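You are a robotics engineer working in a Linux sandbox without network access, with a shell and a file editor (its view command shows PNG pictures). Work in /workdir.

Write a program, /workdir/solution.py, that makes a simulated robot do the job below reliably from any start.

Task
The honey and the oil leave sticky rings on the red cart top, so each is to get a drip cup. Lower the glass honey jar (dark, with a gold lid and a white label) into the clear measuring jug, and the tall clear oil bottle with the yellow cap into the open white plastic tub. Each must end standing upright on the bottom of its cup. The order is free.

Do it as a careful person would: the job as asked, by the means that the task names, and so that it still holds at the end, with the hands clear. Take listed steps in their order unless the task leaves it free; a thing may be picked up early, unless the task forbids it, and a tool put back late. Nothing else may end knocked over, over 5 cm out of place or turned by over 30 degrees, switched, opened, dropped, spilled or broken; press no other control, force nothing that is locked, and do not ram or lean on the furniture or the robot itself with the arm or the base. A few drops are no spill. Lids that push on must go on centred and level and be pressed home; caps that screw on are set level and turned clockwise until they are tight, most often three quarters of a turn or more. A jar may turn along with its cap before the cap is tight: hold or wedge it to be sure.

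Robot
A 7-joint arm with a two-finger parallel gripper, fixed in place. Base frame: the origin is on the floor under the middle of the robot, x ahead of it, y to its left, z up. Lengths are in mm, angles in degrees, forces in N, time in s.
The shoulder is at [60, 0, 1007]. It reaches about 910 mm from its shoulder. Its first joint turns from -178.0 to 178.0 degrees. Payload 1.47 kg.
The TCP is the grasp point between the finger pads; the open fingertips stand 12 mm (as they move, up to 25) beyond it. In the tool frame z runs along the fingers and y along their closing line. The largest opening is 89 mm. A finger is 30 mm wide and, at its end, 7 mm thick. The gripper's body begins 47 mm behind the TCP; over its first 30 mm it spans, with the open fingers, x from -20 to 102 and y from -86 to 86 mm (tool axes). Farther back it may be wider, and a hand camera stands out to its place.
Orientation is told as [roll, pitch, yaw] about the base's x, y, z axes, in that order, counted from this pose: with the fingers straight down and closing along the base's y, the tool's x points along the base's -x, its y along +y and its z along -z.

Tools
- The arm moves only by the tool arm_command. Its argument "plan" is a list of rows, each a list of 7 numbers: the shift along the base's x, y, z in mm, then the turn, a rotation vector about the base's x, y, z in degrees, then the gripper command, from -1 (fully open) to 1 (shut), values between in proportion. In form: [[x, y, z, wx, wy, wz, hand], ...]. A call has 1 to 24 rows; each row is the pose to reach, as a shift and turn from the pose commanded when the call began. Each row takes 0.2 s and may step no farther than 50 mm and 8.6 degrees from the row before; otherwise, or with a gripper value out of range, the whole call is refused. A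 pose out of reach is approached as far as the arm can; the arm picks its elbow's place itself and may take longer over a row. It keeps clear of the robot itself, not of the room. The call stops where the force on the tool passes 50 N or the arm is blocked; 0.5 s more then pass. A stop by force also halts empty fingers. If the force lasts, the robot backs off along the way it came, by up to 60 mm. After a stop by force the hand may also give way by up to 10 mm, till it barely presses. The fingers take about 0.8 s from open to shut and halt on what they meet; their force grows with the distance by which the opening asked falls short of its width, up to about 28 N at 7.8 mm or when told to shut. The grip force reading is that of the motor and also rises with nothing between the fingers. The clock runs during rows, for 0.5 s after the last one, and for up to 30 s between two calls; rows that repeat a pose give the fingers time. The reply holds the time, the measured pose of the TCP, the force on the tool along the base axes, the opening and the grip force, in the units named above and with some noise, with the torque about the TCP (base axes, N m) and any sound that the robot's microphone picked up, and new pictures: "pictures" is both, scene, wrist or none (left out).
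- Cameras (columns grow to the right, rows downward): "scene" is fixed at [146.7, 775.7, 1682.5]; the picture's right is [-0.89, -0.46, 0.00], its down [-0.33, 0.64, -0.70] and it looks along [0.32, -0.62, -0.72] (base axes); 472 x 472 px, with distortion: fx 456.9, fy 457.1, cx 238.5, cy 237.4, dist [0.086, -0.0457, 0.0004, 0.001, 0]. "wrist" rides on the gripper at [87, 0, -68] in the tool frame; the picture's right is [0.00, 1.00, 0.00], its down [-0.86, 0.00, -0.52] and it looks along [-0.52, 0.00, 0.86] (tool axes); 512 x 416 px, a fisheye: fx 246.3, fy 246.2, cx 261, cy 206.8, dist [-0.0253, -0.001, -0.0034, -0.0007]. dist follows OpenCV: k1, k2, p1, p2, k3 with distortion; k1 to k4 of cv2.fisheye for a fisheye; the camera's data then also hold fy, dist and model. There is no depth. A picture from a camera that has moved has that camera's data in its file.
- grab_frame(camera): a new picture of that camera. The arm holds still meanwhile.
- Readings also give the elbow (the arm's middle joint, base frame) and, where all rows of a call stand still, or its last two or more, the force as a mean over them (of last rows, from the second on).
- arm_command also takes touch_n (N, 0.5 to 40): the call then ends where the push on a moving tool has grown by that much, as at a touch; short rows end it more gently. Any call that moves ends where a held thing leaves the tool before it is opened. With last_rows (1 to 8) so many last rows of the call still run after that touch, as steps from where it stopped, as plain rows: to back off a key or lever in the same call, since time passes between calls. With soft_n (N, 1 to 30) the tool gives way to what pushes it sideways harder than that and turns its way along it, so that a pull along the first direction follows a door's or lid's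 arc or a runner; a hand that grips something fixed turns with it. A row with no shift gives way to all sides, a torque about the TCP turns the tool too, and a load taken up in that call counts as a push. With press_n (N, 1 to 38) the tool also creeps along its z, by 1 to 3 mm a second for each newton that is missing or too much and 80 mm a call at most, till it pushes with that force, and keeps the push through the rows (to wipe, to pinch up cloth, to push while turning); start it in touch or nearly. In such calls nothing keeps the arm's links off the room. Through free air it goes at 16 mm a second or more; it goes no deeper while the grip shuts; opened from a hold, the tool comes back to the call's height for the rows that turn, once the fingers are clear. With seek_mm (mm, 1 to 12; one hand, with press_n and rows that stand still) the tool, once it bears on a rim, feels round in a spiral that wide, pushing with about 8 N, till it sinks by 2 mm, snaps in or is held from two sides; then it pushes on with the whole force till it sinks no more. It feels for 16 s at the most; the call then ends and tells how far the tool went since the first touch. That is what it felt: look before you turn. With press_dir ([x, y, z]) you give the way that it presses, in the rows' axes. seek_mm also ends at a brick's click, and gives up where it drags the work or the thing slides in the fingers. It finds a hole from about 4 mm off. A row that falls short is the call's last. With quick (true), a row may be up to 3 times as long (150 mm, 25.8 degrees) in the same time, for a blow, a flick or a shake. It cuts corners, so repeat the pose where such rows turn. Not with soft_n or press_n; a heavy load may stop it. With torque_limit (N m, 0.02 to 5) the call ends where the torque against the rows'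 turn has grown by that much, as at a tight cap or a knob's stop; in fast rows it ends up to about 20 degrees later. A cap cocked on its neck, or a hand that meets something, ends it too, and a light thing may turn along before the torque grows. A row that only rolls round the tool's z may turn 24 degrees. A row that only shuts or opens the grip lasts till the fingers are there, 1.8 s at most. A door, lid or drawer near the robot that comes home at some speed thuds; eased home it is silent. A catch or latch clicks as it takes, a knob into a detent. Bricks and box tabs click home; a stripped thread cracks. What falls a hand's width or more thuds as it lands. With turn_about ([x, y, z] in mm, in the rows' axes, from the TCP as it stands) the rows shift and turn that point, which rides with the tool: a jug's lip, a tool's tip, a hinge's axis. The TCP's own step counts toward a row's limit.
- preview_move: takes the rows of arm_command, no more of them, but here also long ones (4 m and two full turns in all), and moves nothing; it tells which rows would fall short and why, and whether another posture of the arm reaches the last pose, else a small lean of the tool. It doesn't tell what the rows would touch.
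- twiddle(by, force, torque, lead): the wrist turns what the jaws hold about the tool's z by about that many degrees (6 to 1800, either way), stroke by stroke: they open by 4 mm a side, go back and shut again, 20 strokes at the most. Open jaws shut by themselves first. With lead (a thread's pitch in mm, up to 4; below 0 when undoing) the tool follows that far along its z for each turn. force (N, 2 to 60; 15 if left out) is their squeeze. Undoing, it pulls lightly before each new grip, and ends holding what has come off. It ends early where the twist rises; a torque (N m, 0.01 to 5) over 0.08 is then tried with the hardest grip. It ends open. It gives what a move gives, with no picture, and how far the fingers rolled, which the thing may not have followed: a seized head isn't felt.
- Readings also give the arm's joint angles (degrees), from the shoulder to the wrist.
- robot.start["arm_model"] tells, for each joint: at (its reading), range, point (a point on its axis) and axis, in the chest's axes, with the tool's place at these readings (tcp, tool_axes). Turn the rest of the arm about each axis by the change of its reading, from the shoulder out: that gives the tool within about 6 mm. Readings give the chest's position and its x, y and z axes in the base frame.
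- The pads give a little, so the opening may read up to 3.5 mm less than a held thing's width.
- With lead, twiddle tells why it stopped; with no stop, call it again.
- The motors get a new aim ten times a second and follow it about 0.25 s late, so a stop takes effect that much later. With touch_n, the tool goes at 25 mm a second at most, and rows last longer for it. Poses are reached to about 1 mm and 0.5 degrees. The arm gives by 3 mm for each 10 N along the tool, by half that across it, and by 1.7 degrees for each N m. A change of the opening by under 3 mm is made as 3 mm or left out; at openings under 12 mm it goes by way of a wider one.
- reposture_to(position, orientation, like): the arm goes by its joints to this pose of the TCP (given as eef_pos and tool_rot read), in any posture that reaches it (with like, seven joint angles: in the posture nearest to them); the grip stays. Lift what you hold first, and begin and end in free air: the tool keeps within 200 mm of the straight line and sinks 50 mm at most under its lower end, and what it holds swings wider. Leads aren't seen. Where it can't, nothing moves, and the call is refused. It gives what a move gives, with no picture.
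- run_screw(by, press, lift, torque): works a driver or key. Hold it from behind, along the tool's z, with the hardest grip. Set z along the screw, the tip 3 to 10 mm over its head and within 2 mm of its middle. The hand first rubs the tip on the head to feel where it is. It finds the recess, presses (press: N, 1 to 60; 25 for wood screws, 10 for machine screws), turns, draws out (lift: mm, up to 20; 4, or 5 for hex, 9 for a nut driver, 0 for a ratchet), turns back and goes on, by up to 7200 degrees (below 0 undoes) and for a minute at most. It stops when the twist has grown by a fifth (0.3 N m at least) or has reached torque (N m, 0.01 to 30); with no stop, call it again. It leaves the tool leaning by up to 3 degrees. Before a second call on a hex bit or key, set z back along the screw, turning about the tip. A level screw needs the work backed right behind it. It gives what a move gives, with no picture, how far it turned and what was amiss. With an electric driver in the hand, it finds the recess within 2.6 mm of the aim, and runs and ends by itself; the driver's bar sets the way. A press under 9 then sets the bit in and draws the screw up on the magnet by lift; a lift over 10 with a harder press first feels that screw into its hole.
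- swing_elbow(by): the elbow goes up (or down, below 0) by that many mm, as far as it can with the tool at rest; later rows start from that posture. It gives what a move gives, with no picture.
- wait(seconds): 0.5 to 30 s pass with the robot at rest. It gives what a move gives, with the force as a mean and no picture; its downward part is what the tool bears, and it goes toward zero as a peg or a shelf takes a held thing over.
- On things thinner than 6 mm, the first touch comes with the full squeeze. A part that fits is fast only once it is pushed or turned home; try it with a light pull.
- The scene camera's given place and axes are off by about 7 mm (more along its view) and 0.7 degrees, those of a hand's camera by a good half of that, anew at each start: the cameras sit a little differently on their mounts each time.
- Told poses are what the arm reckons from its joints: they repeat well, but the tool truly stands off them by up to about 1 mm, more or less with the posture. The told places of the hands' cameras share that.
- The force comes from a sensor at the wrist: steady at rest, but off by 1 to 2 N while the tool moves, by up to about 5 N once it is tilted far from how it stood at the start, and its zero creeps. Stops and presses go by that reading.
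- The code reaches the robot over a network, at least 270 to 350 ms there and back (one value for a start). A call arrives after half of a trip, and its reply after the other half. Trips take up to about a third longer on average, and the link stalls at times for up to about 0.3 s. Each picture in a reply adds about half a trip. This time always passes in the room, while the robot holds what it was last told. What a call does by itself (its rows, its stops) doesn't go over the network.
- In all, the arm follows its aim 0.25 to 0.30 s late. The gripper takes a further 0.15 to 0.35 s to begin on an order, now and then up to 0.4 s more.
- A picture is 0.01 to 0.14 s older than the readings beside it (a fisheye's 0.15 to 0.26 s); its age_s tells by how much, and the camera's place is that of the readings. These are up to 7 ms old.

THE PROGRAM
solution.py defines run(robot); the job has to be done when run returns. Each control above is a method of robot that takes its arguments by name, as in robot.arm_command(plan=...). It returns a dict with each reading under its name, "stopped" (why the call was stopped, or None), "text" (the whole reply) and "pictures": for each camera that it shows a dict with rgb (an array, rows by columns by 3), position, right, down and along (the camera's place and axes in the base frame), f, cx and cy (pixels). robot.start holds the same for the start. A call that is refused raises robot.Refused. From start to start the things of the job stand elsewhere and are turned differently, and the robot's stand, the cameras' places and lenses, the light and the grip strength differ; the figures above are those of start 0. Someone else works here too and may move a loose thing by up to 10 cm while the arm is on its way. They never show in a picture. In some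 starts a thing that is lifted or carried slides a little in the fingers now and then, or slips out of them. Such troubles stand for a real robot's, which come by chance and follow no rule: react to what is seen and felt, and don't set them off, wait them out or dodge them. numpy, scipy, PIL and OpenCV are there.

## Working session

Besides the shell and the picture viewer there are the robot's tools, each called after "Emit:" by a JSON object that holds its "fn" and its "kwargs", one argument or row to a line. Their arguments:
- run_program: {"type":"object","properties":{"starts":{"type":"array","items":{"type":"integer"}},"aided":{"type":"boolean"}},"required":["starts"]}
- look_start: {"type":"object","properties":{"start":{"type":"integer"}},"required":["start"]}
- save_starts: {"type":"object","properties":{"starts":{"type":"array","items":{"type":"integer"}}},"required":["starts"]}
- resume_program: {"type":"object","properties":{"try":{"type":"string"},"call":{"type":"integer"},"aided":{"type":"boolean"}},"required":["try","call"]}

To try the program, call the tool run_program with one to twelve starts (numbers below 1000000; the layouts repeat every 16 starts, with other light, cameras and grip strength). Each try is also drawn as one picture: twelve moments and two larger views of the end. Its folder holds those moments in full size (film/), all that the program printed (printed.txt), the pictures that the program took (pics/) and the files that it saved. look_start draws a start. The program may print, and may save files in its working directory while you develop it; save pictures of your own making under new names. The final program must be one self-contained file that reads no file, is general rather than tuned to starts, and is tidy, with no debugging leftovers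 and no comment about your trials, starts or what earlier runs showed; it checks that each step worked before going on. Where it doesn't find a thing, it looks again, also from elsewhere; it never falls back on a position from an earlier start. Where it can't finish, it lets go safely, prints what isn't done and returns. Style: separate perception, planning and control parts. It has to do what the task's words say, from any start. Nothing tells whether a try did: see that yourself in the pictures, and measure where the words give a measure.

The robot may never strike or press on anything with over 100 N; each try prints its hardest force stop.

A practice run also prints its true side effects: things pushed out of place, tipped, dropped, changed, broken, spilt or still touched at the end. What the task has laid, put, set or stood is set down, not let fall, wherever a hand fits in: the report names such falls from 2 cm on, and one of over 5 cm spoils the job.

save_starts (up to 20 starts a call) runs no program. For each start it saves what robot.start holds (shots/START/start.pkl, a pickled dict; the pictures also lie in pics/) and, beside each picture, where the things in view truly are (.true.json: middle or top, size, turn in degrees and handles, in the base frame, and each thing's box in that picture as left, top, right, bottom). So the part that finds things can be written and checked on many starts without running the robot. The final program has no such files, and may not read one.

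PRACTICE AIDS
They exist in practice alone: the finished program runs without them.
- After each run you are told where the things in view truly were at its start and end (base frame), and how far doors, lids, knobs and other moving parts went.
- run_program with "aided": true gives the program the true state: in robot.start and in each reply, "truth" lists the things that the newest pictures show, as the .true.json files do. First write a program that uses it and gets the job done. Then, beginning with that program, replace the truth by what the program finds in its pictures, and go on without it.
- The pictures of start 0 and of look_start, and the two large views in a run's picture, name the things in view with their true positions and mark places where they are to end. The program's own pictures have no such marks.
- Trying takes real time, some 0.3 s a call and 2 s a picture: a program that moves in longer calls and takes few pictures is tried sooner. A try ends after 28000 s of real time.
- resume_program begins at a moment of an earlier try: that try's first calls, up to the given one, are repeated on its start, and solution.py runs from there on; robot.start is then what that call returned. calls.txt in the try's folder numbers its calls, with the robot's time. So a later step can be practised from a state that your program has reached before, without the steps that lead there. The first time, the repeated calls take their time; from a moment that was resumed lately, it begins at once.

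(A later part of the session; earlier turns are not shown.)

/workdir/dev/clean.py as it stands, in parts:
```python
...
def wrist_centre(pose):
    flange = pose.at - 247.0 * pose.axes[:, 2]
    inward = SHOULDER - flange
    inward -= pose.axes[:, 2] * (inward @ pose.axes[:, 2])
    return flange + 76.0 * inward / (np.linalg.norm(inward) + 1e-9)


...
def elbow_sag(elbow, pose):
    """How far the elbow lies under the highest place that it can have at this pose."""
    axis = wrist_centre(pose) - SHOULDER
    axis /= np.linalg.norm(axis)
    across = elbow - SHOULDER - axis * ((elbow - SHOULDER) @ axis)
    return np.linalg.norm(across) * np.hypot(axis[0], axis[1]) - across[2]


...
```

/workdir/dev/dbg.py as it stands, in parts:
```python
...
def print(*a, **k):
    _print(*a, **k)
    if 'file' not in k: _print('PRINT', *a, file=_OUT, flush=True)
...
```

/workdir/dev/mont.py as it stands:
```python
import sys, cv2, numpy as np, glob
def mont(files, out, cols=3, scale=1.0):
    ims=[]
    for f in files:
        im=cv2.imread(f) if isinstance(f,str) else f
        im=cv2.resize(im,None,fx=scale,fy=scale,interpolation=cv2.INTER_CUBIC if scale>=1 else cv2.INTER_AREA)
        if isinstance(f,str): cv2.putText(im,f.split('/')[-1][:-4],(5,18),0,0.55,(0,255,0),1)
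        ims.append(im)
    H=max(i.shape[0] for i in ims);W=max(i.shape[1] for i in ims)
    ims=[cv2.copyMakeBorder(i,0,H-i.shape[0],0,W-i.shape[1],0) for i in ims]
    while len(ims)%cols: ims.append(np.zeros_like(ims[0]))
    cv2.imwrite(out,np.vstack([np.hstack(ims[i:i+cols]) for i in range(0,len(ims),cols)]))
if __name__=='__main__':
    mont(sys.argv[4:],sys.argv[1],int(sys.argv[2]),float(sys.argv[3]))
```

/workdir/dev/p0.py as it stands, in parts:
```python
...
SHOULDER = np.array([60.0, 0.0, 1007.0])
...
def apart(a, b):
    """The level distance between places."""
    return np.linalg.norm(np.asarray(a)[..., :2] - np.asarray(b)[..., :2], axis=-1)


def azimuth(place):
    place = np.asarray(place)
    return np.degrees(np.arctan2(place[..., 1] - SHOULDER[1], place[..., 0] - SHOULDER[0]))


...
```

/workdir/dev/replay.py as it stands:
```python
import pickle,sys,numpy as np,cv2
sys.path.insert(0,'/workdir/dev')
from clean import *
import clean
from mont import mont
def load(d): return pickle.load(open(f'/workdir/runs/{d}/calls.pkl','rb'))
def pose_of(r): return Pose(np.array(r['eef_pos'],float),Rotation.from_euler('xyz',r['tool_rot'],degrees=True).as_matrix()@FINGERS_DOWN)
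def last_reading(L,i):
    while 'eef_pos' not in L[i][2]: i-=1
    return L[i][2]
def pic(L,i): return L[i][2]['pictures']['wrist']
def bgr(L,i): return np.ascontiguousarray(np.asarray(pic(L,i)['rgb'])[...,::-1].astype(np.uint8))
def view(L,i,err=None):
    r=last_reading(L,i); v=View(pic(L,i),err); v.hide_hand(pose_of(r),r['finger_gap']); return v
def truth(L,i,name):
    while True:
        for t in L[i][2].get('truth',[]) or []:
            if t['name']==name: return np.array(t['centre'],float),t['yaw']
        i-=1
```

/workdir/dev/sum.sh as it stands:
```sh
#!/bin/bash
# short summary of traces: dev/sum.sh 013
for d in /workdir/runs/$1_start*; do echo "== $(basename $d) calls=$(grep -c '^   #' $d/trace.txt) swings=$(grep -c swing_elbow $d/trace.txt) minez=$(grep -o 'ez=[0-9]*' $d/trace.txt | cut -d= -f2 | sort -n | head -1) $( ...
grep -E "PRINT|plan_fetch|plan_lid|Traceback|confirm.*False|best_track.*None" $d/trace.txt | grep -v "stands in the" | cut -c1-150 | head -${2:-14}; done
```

Emit:
{"fn": "run_program", "kwargs": {
  "starts": [11,114,118,122,126],
  "aided": true
}}

```text
start 11: the program ran to its end; ended at 689 s after 417 calls; force stops 0; side effects: none; picture: runs/013_start11/film.png
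truly, at the start (base frame, mm): honey jar middle [400.0, -654.0, 908.0], turned -126.0 degrees; measuring jug middle [337.0, -200.0, 932.0], turned 11.0 degrees; sunflower oil bottle middle [634.0, 25.0, 993.0], turned -149.0 degrees; water tub middle [337.0, -9.0, 910.0], turned -100.0 degrees
truly, at the end (base frame, mm): honey jar middle [319.0, -204.0, 912.0], turned -113.0 degrees; measuring jug middle [337.0, -200.0, 932.0], turned 11.0 degrees; sunflower oil bottle middle [336.0, -8.0, 997.0], turned -156.0 degrees; water tub middle [337.0, -9.0, 910.0], turned -100.0 degrees; yellow oil cap middle [336.0, -8.0, 1125.0], turned -156.0 degrees; lid middle [319.0, -204.0, 956.0], turned -113.0 degrees
truly, parts that move: thermostat dial turns from 0 (shut) to 240 (open) degrees: 0 at the start, 0 to 0 on the way, 0 at the end; griddle power switch turns from -14 (shut) to 14 (open) degrees: -14 at the start, -14 to -14 on the way, -14 at the end; right cart cupboard door turns from 0 (shut) to 108 (open) degrees: 0 at the start, 0 to 0 on the way, 0 at the end
Starting afresh with the honey jar: the arm stopped: stopped in row 4: the held thing left the tool; the commanded pose is now the measured one.
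Starting afresh with the honey jar: the arm stopped: stopped in row 4: the held thing left the tool; the commanded pose is now the measured one.
Starting afresh with the oil bottle: the arm stopped: stopped in row 9: the held thing left the tool; the commanded pose is now the measured one.
The honey jar stands in the measuring jug.
Not done: the oil bottle does not stand in the white tub.

start 114: the program ran to its end; ended at 1106 s after 526 calls; force stops 0; side effects: none; picture: runs/013_start114/film.png
truly, at the start (base frame, mm): honey jar middle [539.0, -127.0, 908.0], turned -61.0 degrees; measuring jug middle [428.0, 104.0, 932.0], turned 71.0 degrees; sunflower oil bottle middle [409.0, 492.0, 993.0], turned 164.0 degrees; water tub middle [194.0, 264.0, 910.0], turned -20.0 degrees; lid middle [539.0, -127.0, 952.0], turned -61.0 degrees; ladle middle [694.0, 102.0, 1046.0], turned -95.0 degrees; thermostat dial middle [666.0, 52.0, 933.0], turned to 0.0 degrees (shut 0.0, open 240.0)
truly, at the end (base frame, mm): honey jar middle [422.0, 85.0, 912.0], turned -36.0 degrees; measuring jug middle [428.0, 104.0, 932.0], turned 71.0 degrees; sunflower oil bottle middle [423.0, 510.0, 993.0], turned 156.0 degrees; water tub middle [194.0, 264.0, 910.0], turned -20.0 degrees; yellow oil cap middle [423.0, 510.0, 1122.0], turned 156.0 degrees; lid middle [422.0, 85.0, 956.0], turned -36.0 degrees
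truly, parts that move: thermostat dial turns from 0 (shut) to 240 (open) degrees: 0 at the start, 0 to 0 on the way, 0 at the end; griddle power switch turns from -14 (shut) to 14 (open) degrees: -14 at the start, -14 to -14 on the way, -14 at the end
Starting afresh with the oil bottle: a move was refused: row 1 steps farther than a row can; nothing moved.
Starting afresh with the oil bottle: a move was refused: row 1 steps farther than a row can; nothing moved.
Starting afresh with the oil bottle: a move was refused: row 1 steps farther than a row can; nothing moved.
Starting afresh with the oil bottle: a move was refused: row 1 steps farther than a row can; nothing moved.
Starting afresh with the oil bottle: a move was refused: row 1 steps farther than a row can; nothing moved.
Starting afresh with the oil bottle: a move was refused: row 1 steps farther than a row can; nothing moved.
Starting afresh with the oil bottle: a move was refused: row 1 steps farther than a row can; nothing moved.
Starting afresh with the oil bottle: a move was refused: row 1 steps farther than a row can; nothing moved.
Starting afresh with the oil bottle: a move was refused: row 1 steps farther than a row can; nothing moved.
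Starting afresh with the oil bottle: a move was refused: row 1 steps farther than a row can; nothing moved.
Starting afresh with the oil bottle: a move was refused: row 1 steps farther than a row can; nothing moved.
Starting afresh with the oil bottle: a move was refused: row 1 steps farther than a row can; nothing moved.
The honey jar stands in the measuring jug.
Not done: the oil bottle does not stand in the white tub.

start 118: the program ran to its end; ended at 263 s after 137 calls; force stops 0; side effects: none; picture: runs/013_start118/film.png
truly, at the start (base frame, mm): honey jar middle [574.0, 89.0, 908.0], turned -3.0 degrees; measuring jug middle [414.0, 175.0, 932.0], turned 42.0 degrees; sunflower oil bottle middle [437.0, 526.0, 993.0], turned -146.0 degrees; water tub middle [283.0, 290.0, 910.0], turned -117.0 degrees; yellow oil cap middle [437.0, 526.0, 1122.0], turned -146.0 degrees
truly, at the end (base frame, mm): honey jar middle [400.0, 164.0, 912.0], turned 9.0 degrees; measuring jug middle [414.0, 175.0, 932.0], turned 42.0 degrees; sunflower oil bottle middle [283.0, 289.0, 997.0], turned -149.0 degrees; water tub middle [283.0, 290.0, 910.0], turned -117.0 degrees; yellow oil cap middle [283.0, 289.0, 1125.0], turned -149.0 degrees; lid middle [400.0, 164.0, 956.0], turned 9.0 degrees
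truly, parts that move: thermostat dial turns from 0 (shut) to 240 (open) degrees: 0 at the start, 0 to 0 on the way, 0 at the end; griddle power switch turns from -14 (shut) to 14 (open) degrees: -14 at the start, -14 to -14 on the way, -14 at the end
The honey jar stands in the measuring jug.
The oil bottle stands in the white tub.

start 122: the program ran to its end; ended at 315 s after 165 calls; force stops 0; side effects: none; picture: runs/013_start122/film.png
truly, at the start (base frame, mm): honey jar middle [648.0, -158.0, 908.0], turned 149.0 degrees; measuring jug middle [458.0, 155.0, 932.0], turned 57.0 degrees; sunflower oil bottle middle [481.0, 575.0, 993.0], turned -164.0 degrees; water tub middle [348.0, 412.0, 910.0], turned -106.0 degrees; yellow oil cap middle [481.0, 575.0, 1122.0], turned -164.0 degrees
truly, at the end (base frame, mm): honey jar middle [447.0, 139.0, 912.0], turned 175.0 degrees; measuring jug middle [458.0, 155.0, 932.0], turned 57.0 degrees; sunflower oil bottle middle [348.0, 412.0, 997.0], turned -162.0 degrees; water tub middle [348.0, 412.0, 910.0], turned -106.0 degrees; yellow oil cap middle [348.0, 412.0, 1125.0], turned -162.0 degrees
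truly, parts that move: thermostat dial turns from 0 (shut) to 240 (open) degrees: 0 at the start, 0 to 0 on the way, 0 at the end; griddle power switch turns from -14 (shut) to 14 (open) degrees: -14 at the start, -14 to -14 on the way, -14 at the end
Starting afresh with the oil bottle: the arm fell short of its goal.
While getting clear: the oil bottle is not in the fingers.
The honey jar stands in the measuring jug.
The oil bottle stands in the white tub.

start 126: the program ran to its end; ended at 1042 s after 531 calls; force stops 0; side effects: none; picture: runs/013_start126/film.png
truly, at the start (base frame, mm): honey jar middle [694.0, -85.0, 908.0], turned 31.0 degrees; measuring jug middle [359.0, 152.0, 932.0], turned 128.0 degrees; sunflower oil bottle middle [382.0, 569.0, 993.0], turned -96.0 degrees; water tub middle [218.0, 314.0, 910.0], turned 48.0 degrees; ladle middle [659.0, 137.0, 1046.0], turned -95.0 degrees
truly, at the end (base frame, mm): honey jar middle [370.0, 136.0, 912.0], turned 43.0 degrees; measuring jug middle [359.0, 152.0, 932.0], turned 128.0 degrees; sunflower oil bottle middle [389.0, 588.0, 993.0], turned -94.0 degrees; water tub middle [218.0, 314.0, 910.0], turned 48.0 degrees; lid middle [370.0, 136.0, 956.0], turned 43.0 degrees; yellow oil cap middle [389.0, 588.0, 1122.0], turned -94.0 degrees
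truly, parts that move: thermostat dial turns from 0 (shut) to 240 (open) degrees: 0 at the start, 0 to 0 on the way, 0 at the end; griddle power switch turns from -14 (shut) to 14 (open) degrees: -14 at the start, -14 to -14 on the way, -14 at the end
Starting afresh with the oil bottle: a move was refused: row 1 steps farther than a row can; nothing moved.
Starting afresh with the oil bottle: the arm fell short of its goal.
Starting afresh with the oil bottle: a move was refused: row 1 steps farther than a row can; nothing moved.
Starting afresh with the oil bottle: a move was refused: row 1 steps farther than a row can; nothing moved.
Starting afresh with the oil bottle: the hand does not bear the weight of the oil bottle.
Starting afresh with the oil bottle: a move was refused: row 1 steps farther than a row can; nothing moved.
Starting afresh with the oil bottle: the arm stopped: stopped in row 9: the held thing left the tool; the commanded pose is now the measured one.
Starting afresh with the oil bottle: a move was refused: row 1 steps farther than a row can; nothing moved.
Starting afresh with the oil bottle: a move was refused: row 1 steps farther than a row can; nothing moved.
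Starting afresh with the oil bottle: the arm stopped: stopped in row 7: the held thing left the tool; the commanded pose is now the measured one.
Starting afresh with the oil bottle: a move was refused: row 1 steps farther than a row can; nothing moved.
Starting afresh with the oil bottle: a move was refused: row 1 steps farther than a row can; nothing moved.
The honey jar stands in the measuring jug.
Not done: the oil bottle does not stand in the white tub.
```

```bash
cd /workdir && dev/sum.sh 013 3; grep -n -m1 -B14 "PRINT Starting" runs/013_start114/trace.txt | grep -v grab_frame | cut -c1-170; echo; grep -A28 -m1 "stands_in_cup  oil" runs/013_start11/trace.txt | grep -v grab_frame | cut -c1-170
```

```text
== 013_start11 calls=418 swings=22 minez=1085  t=688.6
<< plan_lid_grasp  [ 400.4 -654.9] [ 323.3 -204. ] 190.0 -> (None -inf) 
<< plan_fetch (Grasp([ 400.4 -654.9] sw=45 lean=45) ([ 320. -500.]) 30.0)
<< confirm  honey jar  -> False 
== 013_start114 calls=515 swings=1 minez=1179  t=1105.5
<< plan_lid_grasp  [ 537.5 -127.7] [422.4  89.4] 250.0 -> (Grasp([ 537.5 -127.7] sw=-30 lean=0) 30.0) 
PRINT Starting afresh with the oil bottle: a move was refused: row 1 steps farther than a row can; nothing moved.
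<< confirm  oil bottle  -> False 
== 013_start118 calls=138 swings=1 minez=1139  t=262.9
<< plan_lid_grasp  [574.6  88.3] [402.6 165. ] 222.0 -> (Grasp([574.6  88.3] sw=-120 lean=0) 0.3) 
<< plan_fetch (Grasp([574.6  88.3] sw=45 lean=55) ([540.  20.]) 30.0)
<< confirm  honey jar  -> False 
== 013_start122 calls=166 swings=1 minez=1182  t=314.9
<< plan_lid_grasp  [ 647.3 -156.9] [449.2 144.2] 236.0 -> (None -inf) 
<< plan_fetch (Grasp([ 647.3 -156.9] sw=0 lean=45) ([ 620. -100.]) 30.0)
<< confirm  honey jar  -> False 
== 013_start126 calls=524 swings=3 minez=1164  t=1042.0
<< plan_lid_grasp  [695.1 -85.8] [367.7 139.1] 308.0 -> (None -inf) 
<< plan_fetch (Grasp([695.1 -85.8] sw=75 lean=55) ([ 600. -160.]) 30.0)
<< confirm  honey jar  -> False 
140-   #78 arm_command n=13 t=142.2 p=[403.3, 483.7, 1130.9] F=[0.2, -0.7, 1.3] gap=70.1 q=[29, -8, 24, 118, 7, 23, -5] ez=1304 
142-<< confirm  oil bottle  -> True [408.8 490.6] last [408.8 490.7] q=0.97 d=0.43 n=10
143-   #80 wait n=0 t=144.2 p=[403.3, 483.5, 1131.0] F=[0.0, -0.9, 1.4] gap=70.1 q=[29, -8, 24, 118, 7, 23, -5] ez=1304 
144-   #81 arm_command n=3 t=146.2 p=[402.8, 483.5, 1131.3] F=[-0.5, -0.5, 1.0] gap=31.9 q=[29, -8, 25, 118, 7, 24, -5] ez=1304 
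145-      TRUTH bot [409.0, 491.0, 1010.0, 164.0] [82.0, 82.0, 265.0]
146-   #82 arm_command n=4 t=148.7 p=[403.4, 482.8, 1148.6] F=[0.0, -1.3, -8.4] gap=31.9 q=[29, -8, 24, 115, 7, 27, -5] ez=1304 
147-   #83 wait n=0 t=150.0 p=[403.5, 482.8, 1148.7] F=[-0.1, -1.0, -8.2] gap=31.9 q=[29, -8, 24, 115, 7, 27, -5] ez=1304 
148-      TRUTH bot [409.0, 492.0, 1153.0, 164.0] [82.0, 82.0, 265.0]
149-   #84 arm_command n=16 t=154.2 p=[403.3, 483.0, 1291.0] F=[0.1, -1.1, -8.3] gap=31.9 q=[28, -5, 25, 89, 3, 50, -2] ez=1303 
150-<< pick -> None 
151->> sight_cup  white tub (Pose([  15.9  265.4 1326.2] sw=-37 lean=45) Pose([ -14.6  359.6 1326.2] sw=-39 lean=45) Pose([ 300.8  119.7 1326.2] sw=36 lean=45))
152-      TRUTH bot [119.0, 331.0, 1180.0, 170.0] [82.0, 82.0, 265.0]
153-   #85 arm_command n=24 t=158.7 p=[114.8, 321.0, 1317.9] F=[0.2, -1.4, -8.0] gap=31.9 q=[41, -55, 19, 115, 18, 72, 0] ez=1216 
154:PRINT Starting afresh with the oil bottle: a move was refused: row 1 steps farther than a row can; nothing moved.

>> stands_in_cup  oil bottle
   #236 arm_command n=7 t=442.7 p=[305.7, -134.7, 1249.0] F=[0.1, 1.0, 0.6] gap=88.8 q=[91, -77, -9, 116, -68, 137, 66] ez=1125 
   #237 swing_elbow n=0 t=444.9 p=[306.2, -134.4, 1249.2] F=[-0.1, 0.8, 0.5] gap=88.8 q=[20, -61, -14, 123, -33, 88, 31] ez=1193 
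   #239 arm_command n=7 t=447.8 p=[339.5, -10.0, 1249.2] F=[0.0, 1.1, 0.1] gap=88.8 q=[33, -59, -11, 124, -24, 82, 23] ez=1200 
   #241 arm_command n=7 t=450.6 p=[314.8, 115.6, 1249.1] F=[-0.3, 1.6, 0.0] gap=88.8 q=[46, -58, -7, 125, -16, 79, 14] ez=1208 
<< best_track (  ) oil bottle 1133.0 [337.4 -10.2] 140.0 -> None 
<< stands_in_cup -> False 
>> locate  white tub
   #243 arm_command n=3 t=452.6 p=[322.5, 96.7, 1199.9] F=[-0.5, 1.9, -0.1] gap=88.8 q=[44, -63, -9, 135, -18, 74, 17] ez=1185 
   #245 arm_command n=6 t=455.3 p=[339.6, -10.3, 1199.7] F=[-0.1, 0.9, -0.1] gap=88.8 q=[32, -65, -12, 135, -26, 77, 24] ez=1179 
   #247 arm_command n=6 t=457.9 p=[314.6, -117.1, 1200.2] F=[0.1, 1.0, 0.3] gap=88.8 q=[19, -67, -14, 134, -33, 81, 31] ez=1170 
<< confirm  white tub  -> True [337.7 -10.5] last [338.2 -10.2] q=0.84 d=1.59 n=12
<< confirm  white tub  -> True [337.8 -10.5] last [338.2 -10.4] q=0.64 d=1.27 n=13
<< confirm  white tub  -> True [337.8 -10.5] last [337.8 -10.9] q=0.65 d=2.33 n=14
<< locate -> None 
>> locate  oil bottle
>> survey  (oil bottle)
   #249 arm_command n=8 t=461.2 p=[346.6, 45.7, 1280.0] F=[-0.1, 1.5, 0.3] gap=88.8 q=[37, -62, -8, 127, -24, 71, 20] ez=1191 
   #251 arm_command n=6 t=463.9 p=[349.2, -23.7, 1279.7] F=[-0.4, 1.2, -0.3] gap=88.8 q=[32, -50, -12, 112, -22, 89, 21] ez=1234 
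   #253 arm_command n=6 t=466.5 p=[335.2, -90.9, 1280.4] F=[-0.4, 1.5, 0.2] gap=88.8 q=[24, -64, -11, 126, -34, 76, 29] ez=1182 
```

```bash
cd /workdir && python - <<'E'
import sys; sys.path.insert(0,'/workdir/dev')
from replay import *
L=load('013_start114'); print(L[85][2]['text'][:700]); print(np.round(np.array(L[85][1]['plan'])[[14,15,16,17,18,23]],1))
L=load('013_start126')
for i,(n,k,r) in enumerate(L[:200]):
    if 'short' in r.get('text',''): print(i,r['eef_pos'],r['text'][:300].split('\n')[0:2])
L=load('013_start11')
ims=[]
for n in (238,240,242):
    im=bgr(L,n); v=view(L,n); im[v.usable<0.5]//=2; ims.append(im)
mont(ims,'w/a.png',3)
E
grep -n "swing_elbow" -B1 runs/013_start11/trace.txt | grep "#" | sed -E 's/F=\[[^]]*\] //' | cut -c1-130 | head -24
```

```text
t: 158.7
eef_pos: [114.8, 321.0, 1317.9]
tool_rot: [-0.3, 45.2, -119.7]
ft_force: [0.2, -1.4, -8.0]
wrist_torque: [-0.04, 0.14, 0.1]
finger_gap: 31.9
grasp_force: 27.8
joint angles: [40.6, -55.0, 19.2, 115.1, 18.0, 72.1, -0.2]
elbow: [-111.9, -125.0, 1216.0]
out of reach, approached as far as the arm can: row 18 (row 18: the arm would meet the robot's body; short by 17.0 mm and 0.0 degrees)
joints allow a turn about the tool's z of: [110.0, -220.0]
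chest position: [-0.0, 0.1, 1007.1]
chest axes: [[1.0, 0.0, 0.0], [0.0, 1.0, -0.0001], [0.0, 0.0001, 1.0]]
[[-2.401e+02 -1.349e+02  2.180e+01  1.000e-01  1.000e-01  5.300e+00
   1.000e+00]
 [-2.624e+02 -1.474e+02  2.380e+01  1.000e-01  1.000e-01  5.800e+00
   1.000e+00]
 [-2.837e+02 -1.594e+02  2.580e+01  1.000e-01  1.000e-01  6.200e+00
   1.000e+00]
 [-3.038e+02 -1.706e+02  2.760e+01  1.000e-01  1.000e-01  6.700e+00
   1.000e+00]
 [-3.222e+02 -1.810e+02  2.930e+01  1.000e-01  1.000e-01  7.100e+00
   1.000e+00]
 [-3.818e+02 -2.145e+02  3.470e+01  1.000e-01  1.000e-01  8.300e+00
   1.000e+00]]
123 [106.7, 362.7, 1319.7] ['t: 233.3', 'eef_pos: [106.7, 362.7, 1319.7]']
192 [105.7, 365.3, 1319.3] ['t: 364.4', 'eef_pos: [105.7, 365.3, 1319.3]']
20-   #14 arm_command n=5 t=24.3 p=[348.1, -35.7, 1280.1] gap=88.8 q=[-82, -58, 18, 109, 44, 106, -42] ez=1203 
21:   #15 swing_elbow n=0 t=25.4 p=[348.0, -35.5, 1280.1] gap=88.8 q=[-82, -58, 18, 109, 44, 106, -42] ez=1203 
23-   #17 arm_command n=6 t=28.1 p=[348.1, 32.7, 1279.8] gap=88.8 q=[-78, -72, 13, 122, 60, 104, -50] ez=1145 
24:   #18 swing_elbow n=0 t=29.3 p=[348.2, 32.5, 1279.7] gap=88.8 q=[-78, -72, 13, 122, 60, 104, -50] ez=1145 
32-   #20 arm_command n=6 t=34.5 p=[330.0, -73.8, 1199.7] gap=88.8 q=[-88, -74, 17, 131, 49, 99, -48] ez=1136 
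33:   #21 swing_elbow n=0 t=35.9 p=[330.3, -73.7, 1200.1] gap=88.8 q=[-79, -71, 17, 132, 44, 92, -43] ez=1149 
35-   #23 arm_command n=6 t=38.5 p=[307.0, -190.8, 1200.0] gap=88.8 q=[-91, -64, 20, 131, 40, 82, -35] ez=1179 
36:   #24 swing_elbow n=0 t=39.8 p=[307.0, -190.8, 1199.8] gap=88.8 q=[-88, -63, 19, 132, 38, 80, -34] ez=1183 
58-   #34 arm_command n=12 t=57.9 p=[312.6, -627.0, 1128.5] gap=88.8 q=[-127, 46, 79, 78, -14, 56, -46] ez=1204 
59:   #35 swing_elbow n=0 t=59.8 p=[312.0, -627.7, 1129.0] gap=88.8 q=[-105, 26, 36, 77, 26, 59, -67] ez=1253 
89-   #53 arm_command n=10 t=102.5 p=[198.5, -243.4, 1200.1] gap=88.8 q=[-128, -72, 17, 132, 46, 95, -45] ez=1143 
90:   #54 swing_elbow n=0 t=104.2 p=[198.7, -243.7, 1199.9] gap=88.8 q=[-100, -66, 13, 134, 30, 79, -28] ez=1175 
92-   #56 arm_command n=6 t=106.8 p=[308.4, -191.2, 1200.3] gap=88.8 q=[-89, -63, 20, 132, 38, 80, -34] ez=1182 
93:   #57 swing_elbow n=0 t=108.0 p=[308.0, -191.6, 1200.4] gap=88.8 q=[-86, -62, 19, 132, 36, 79, -32] ez=1186 
95-   #59 arm_command n=6 t=110.6 p=[330.4, -73.5, 1200.0] gap=88.8 q=[-78, -71, 17, 132, 43, 92, -42] ez=1150 
96:   #60 swing_elbow n=0 t=111.9 p=[330.5, -73.8, 1199.6] gap=88.8 q=[-78, -71, 17, 132, 43, 92, -42] ez=1150 
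103-   #62 arm_command n=13 t=116.2 p=[383.8, -386.3, 1200.4] gap=88.8 q=[-116, -33, 47, 110, 38, 61, -26] ez=1272 
104:   #63 swing_elbow n=0 t=117.8 p=[384.0, -385.8, 1200.1] gap=88.8 q=[-86, -22, 29, 112, 18, 53, -12] ez=1295 
147-   #90 arm_command n=6 t=166.2 p=[329.5, -73.9, 1200.3] gap=88.8 q=[-79, -71, 17, 132, 44, 93, -42] ez=1148 
148:   #91 swing_elbow n=0 t=167.3 p=[330.4, -74.0, 1200.0] gap=88.8 q=[-79, -71, 17, 132, 44, 93, -42] ez=1149 
155-   #93 arm_command n=13 t=171.4 p=[384.0, -388.0, 1200.3] gap=88.8 q=[-118, -34, 48, 110, 39, 62, -27] ez=1271 
156:   #94 swing_elbow n=0 t=173.0 p=[384.1, -387.8, 1199.9] gap=88.8 q=[-89, -23, 30, 112, 19, 54, -14] ez=1295 
200-   #121 arm_command n=6 t=222.9 p=[329.5, -74.4, 1200.4] gap=88.8 q=[-78, -71, 17, 132, 44, 92, -42] ez=1150 
201:   #122 swing_elbow n=0 t=224.2 p=[329.6, -74.4, 1200.5] gap=88.8 q=[-78, -71, 17, 132, 44, 92, -42] ez=1150 
```

View /workdir/w/a.png

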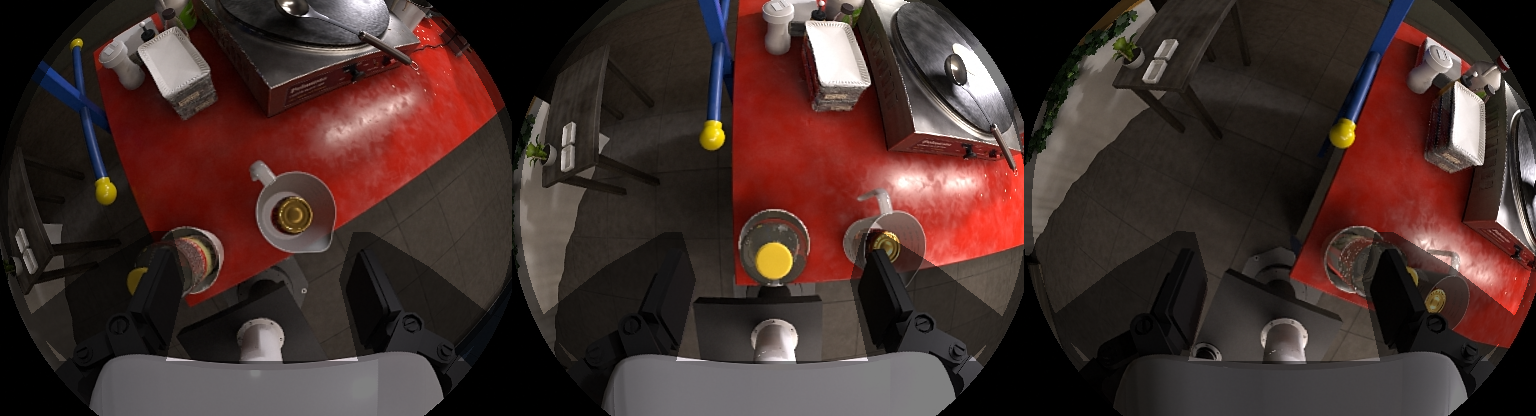

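```bash
cd /workdir && python - <<'E'
import sys; sys.path.insert(0,'/workdir/dev')
from replay import *
for d,lo,hi in (('013_start11',218,238),('013_start118',112,128)):
    L=load(d); print(d)
    for i in range(lo,hi):
        n,k,r=L[i]
        if 'elbow' in r and len(k.get('plan',[0]*9))>3:
            p=pose_of(r); e=np.array(r['elbow']); w=wrist_centre(p)
            print(i,n[:5],np.round(p.at),f'az={azimuth(p.at):.0f} sw={p.swivel:.0f} lean={p.lean:.0f} | elbow az={azimuth(e):.0f} r={apart(e,SHOULDER):.0f} z={e[2]:.0f} sag={elbow_sag(e,p):.0f}| wrist az={azimuth(w):.0f} r={apart(w,SHOULDER):.0f}',np.round(r['joint angles']).astype(int))
print(L[0][2].keys())
E
```

```text
013_start11
218 wait [ 627.   19. 1131.] az=2 sw=-0 lean=45 | elbow az=120 r=18 z=1304 sag=0| wrist az=2 r=339 [-14 -12  15 123   7  23  -5]
220 arm_c [ 627.   18. 1148.] az=2 sw=0 lean=45 | elbow az=120 r=20 z=1304 sag=0| wrist az=2 r=340 [-14 -12  15 120   7  27  -5]
221 wait [ 627.   19. 1148.] az=2 sw=-0 lean=45 | elbow az=120 r=20 z=1304 sag=0| wrist az=2 r=340 [-14 -12  15 120   7  27  -5]
222 arm_c [ 628.   19. 1291.] az=2 sw=-0 lean=45 | elbow az=67 r=13 z=1304 sag=0| wrist az=2 r=340 [-14 -10  14  94   4  50  -2]
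223 arm_c [ 254. -167. 1326.] az=-41 sw=39 lean=45 | elbow az=166 r=217 z=1211 sag=46| wrist az=-103 r=132 [-19 -56 -18 112   7  84 -30]
225 swing [ 253. -167. 1326.] az=-41 sw=39 lean=45 | elbow az=150 r=203 z=1225 sag=31| wrist az=-103 r=132 [-34 -53 -15 112  18  86 -40]
227 arm_c [ 329.  -10. 1291.] az=-2 sw=0 lean=45 | elbow az=158 r=235 z=1189 sag=1| wrist az=-3 r=41 [-21 -62   5 125  16  73 -14]
228 arm_c [ 328.  -10. 1175.] az=-2 sw=0 lean=45 | elbow az=159 r=272 z=1128 sag=2| wrist az=-3 r=40 [-19 -76   6 150  17  62 -15]
230 arm_c [ 329.  -11. 1137.] az=-2 sw=0 lean=45 | elbow az=160 r=280 z=1108 sag=2| wrist az=-3 r=41 [-18 -80   7 157  18  59 -16]
231 arm_c [ 328.  -10. 1136.] az=-2 sw=0 lean=45 | elbow az=160 r=280 z=1106 sag=2| wrist az=-3 r=40 [-18 -81   7 157  18  59 -16]
233 arm_c [ 254.   -7. 1209.] az=-2 sw=0 lean=45 | elbow az=161 r=287 z=1085 sag=57| wrist az=178 r=34 [-19 -85   1 143  13  78 -14]
234 swing [ 255.   -7. 1209.] az=-2 sw=-0 lean=45 | elbow az=-79 r=286 z=1087 sag=23| wrist az=180 r=34 [102 -84   3 135 -55 127  69]
236 arm_c [ 306. -135. 1249.] az=-29 sw=-0 lean=35 | elbow az=-87 r=274 z=1125 sag=71| wrist az=-28 r=76 [ 91 -77  -9 116 -68 137  66]
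237 swing [ 306. -134. 1249.] az=-29 sw=-0 lean=35 | elbow az=-157 r=233 z=1193 sag=14| wrist az=-27 r=77 [ 20 -61 -14 123 -33  88  31]
013_start118
112 arm_c [ 409.  482. 1174.] az=54 sw=0 lean=45 | elbow az=119 r=41 z=1302 sag=2| wrist az=54 r=366 [  6 -10  45 111  15  31 -11]
114 arm_c [ 434.  516. 1132.] az=54 sw=-0 lean=45 | elbow az=46 r=62 z=1298 sag=0| wrist az=54 r=409 [  5   2  50 109  -3  25   2]
116 wait [ 434.  516. 1132.] az=54 sw=-0 lean=45 | elbow az=46 r=62 z=1298 sag=0| wrist az=54 r=409 [  5   2  50 109  -3  25   2]
118 arm_c [ 434.  516. 1148.] az=54 sw=0 lean=44 | elbow az=47 r=60 z=1298 sag=0| wrist az=54 r=410 [  5   2  50 106  -4  28   3]
119 wait [ 434.  516. 1149.] az=54 sw=0 lean=44 | elbow az=47 r=60 z=1299 sag=0| wrist az=54 r=410 [  5   2  50 106  -4  28   3]
120 arm_c [ 434.  516. 1290.] az=54 sw=0 lean=45 | elbow az=39 r=82 z=1293 sag=1| wrist az=54 r=409 [ 9  7 50 78 -8 52  4]
121 arm_c [ 361.  129. 1327.] az=23 sw=29 lean=45 | elbow az=-173 r=159 z=1259 sag=2| wrist az=-13 r=145 [  6 -42  -3 110  30  81 -45]
123 arm_c [ 277.  281. 1290.] az=52 sw=-0 lean=45 | elbow az=-179 r=206 z=1221 sag=18| wrist az=52 r=127 [  6 -54  18 120  37  72 -28]
124 arm_c [ 277.  281. 1175.] az=52 sw=0 lean=45 | elbow az=-176 r=243 z=1179 sag=27| wrist az=53 r=127 [  9 -64  23 142  44  60 -34]
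126 arm_c [ 278.  282. 1137.] az=52 sw=-0 lean=45 | elbow az=-174 r=248 z=1172 sag=28| wrist az=52 r=128 [ 11 -66  25 149  47  56 -35]
127 arm_c [ 277.  281. 1136.] az=52 sw=-1 lean=45 | elbow az=-174 r=250 z=1168 sag=29| wrist az=53 r=126 [ 11 -66  25 150  47  55 -35]
dict_keys(['stopped', 'text', 't', 'eef_pos', 'tool_rot', 'ft_force', 'wrist_torque', 'finger_gap', 'grasp_force', 'joint angles', 'elbow', 'chest position', 'chest axes', 'truth', 'pictures', 'arm_model'])
```

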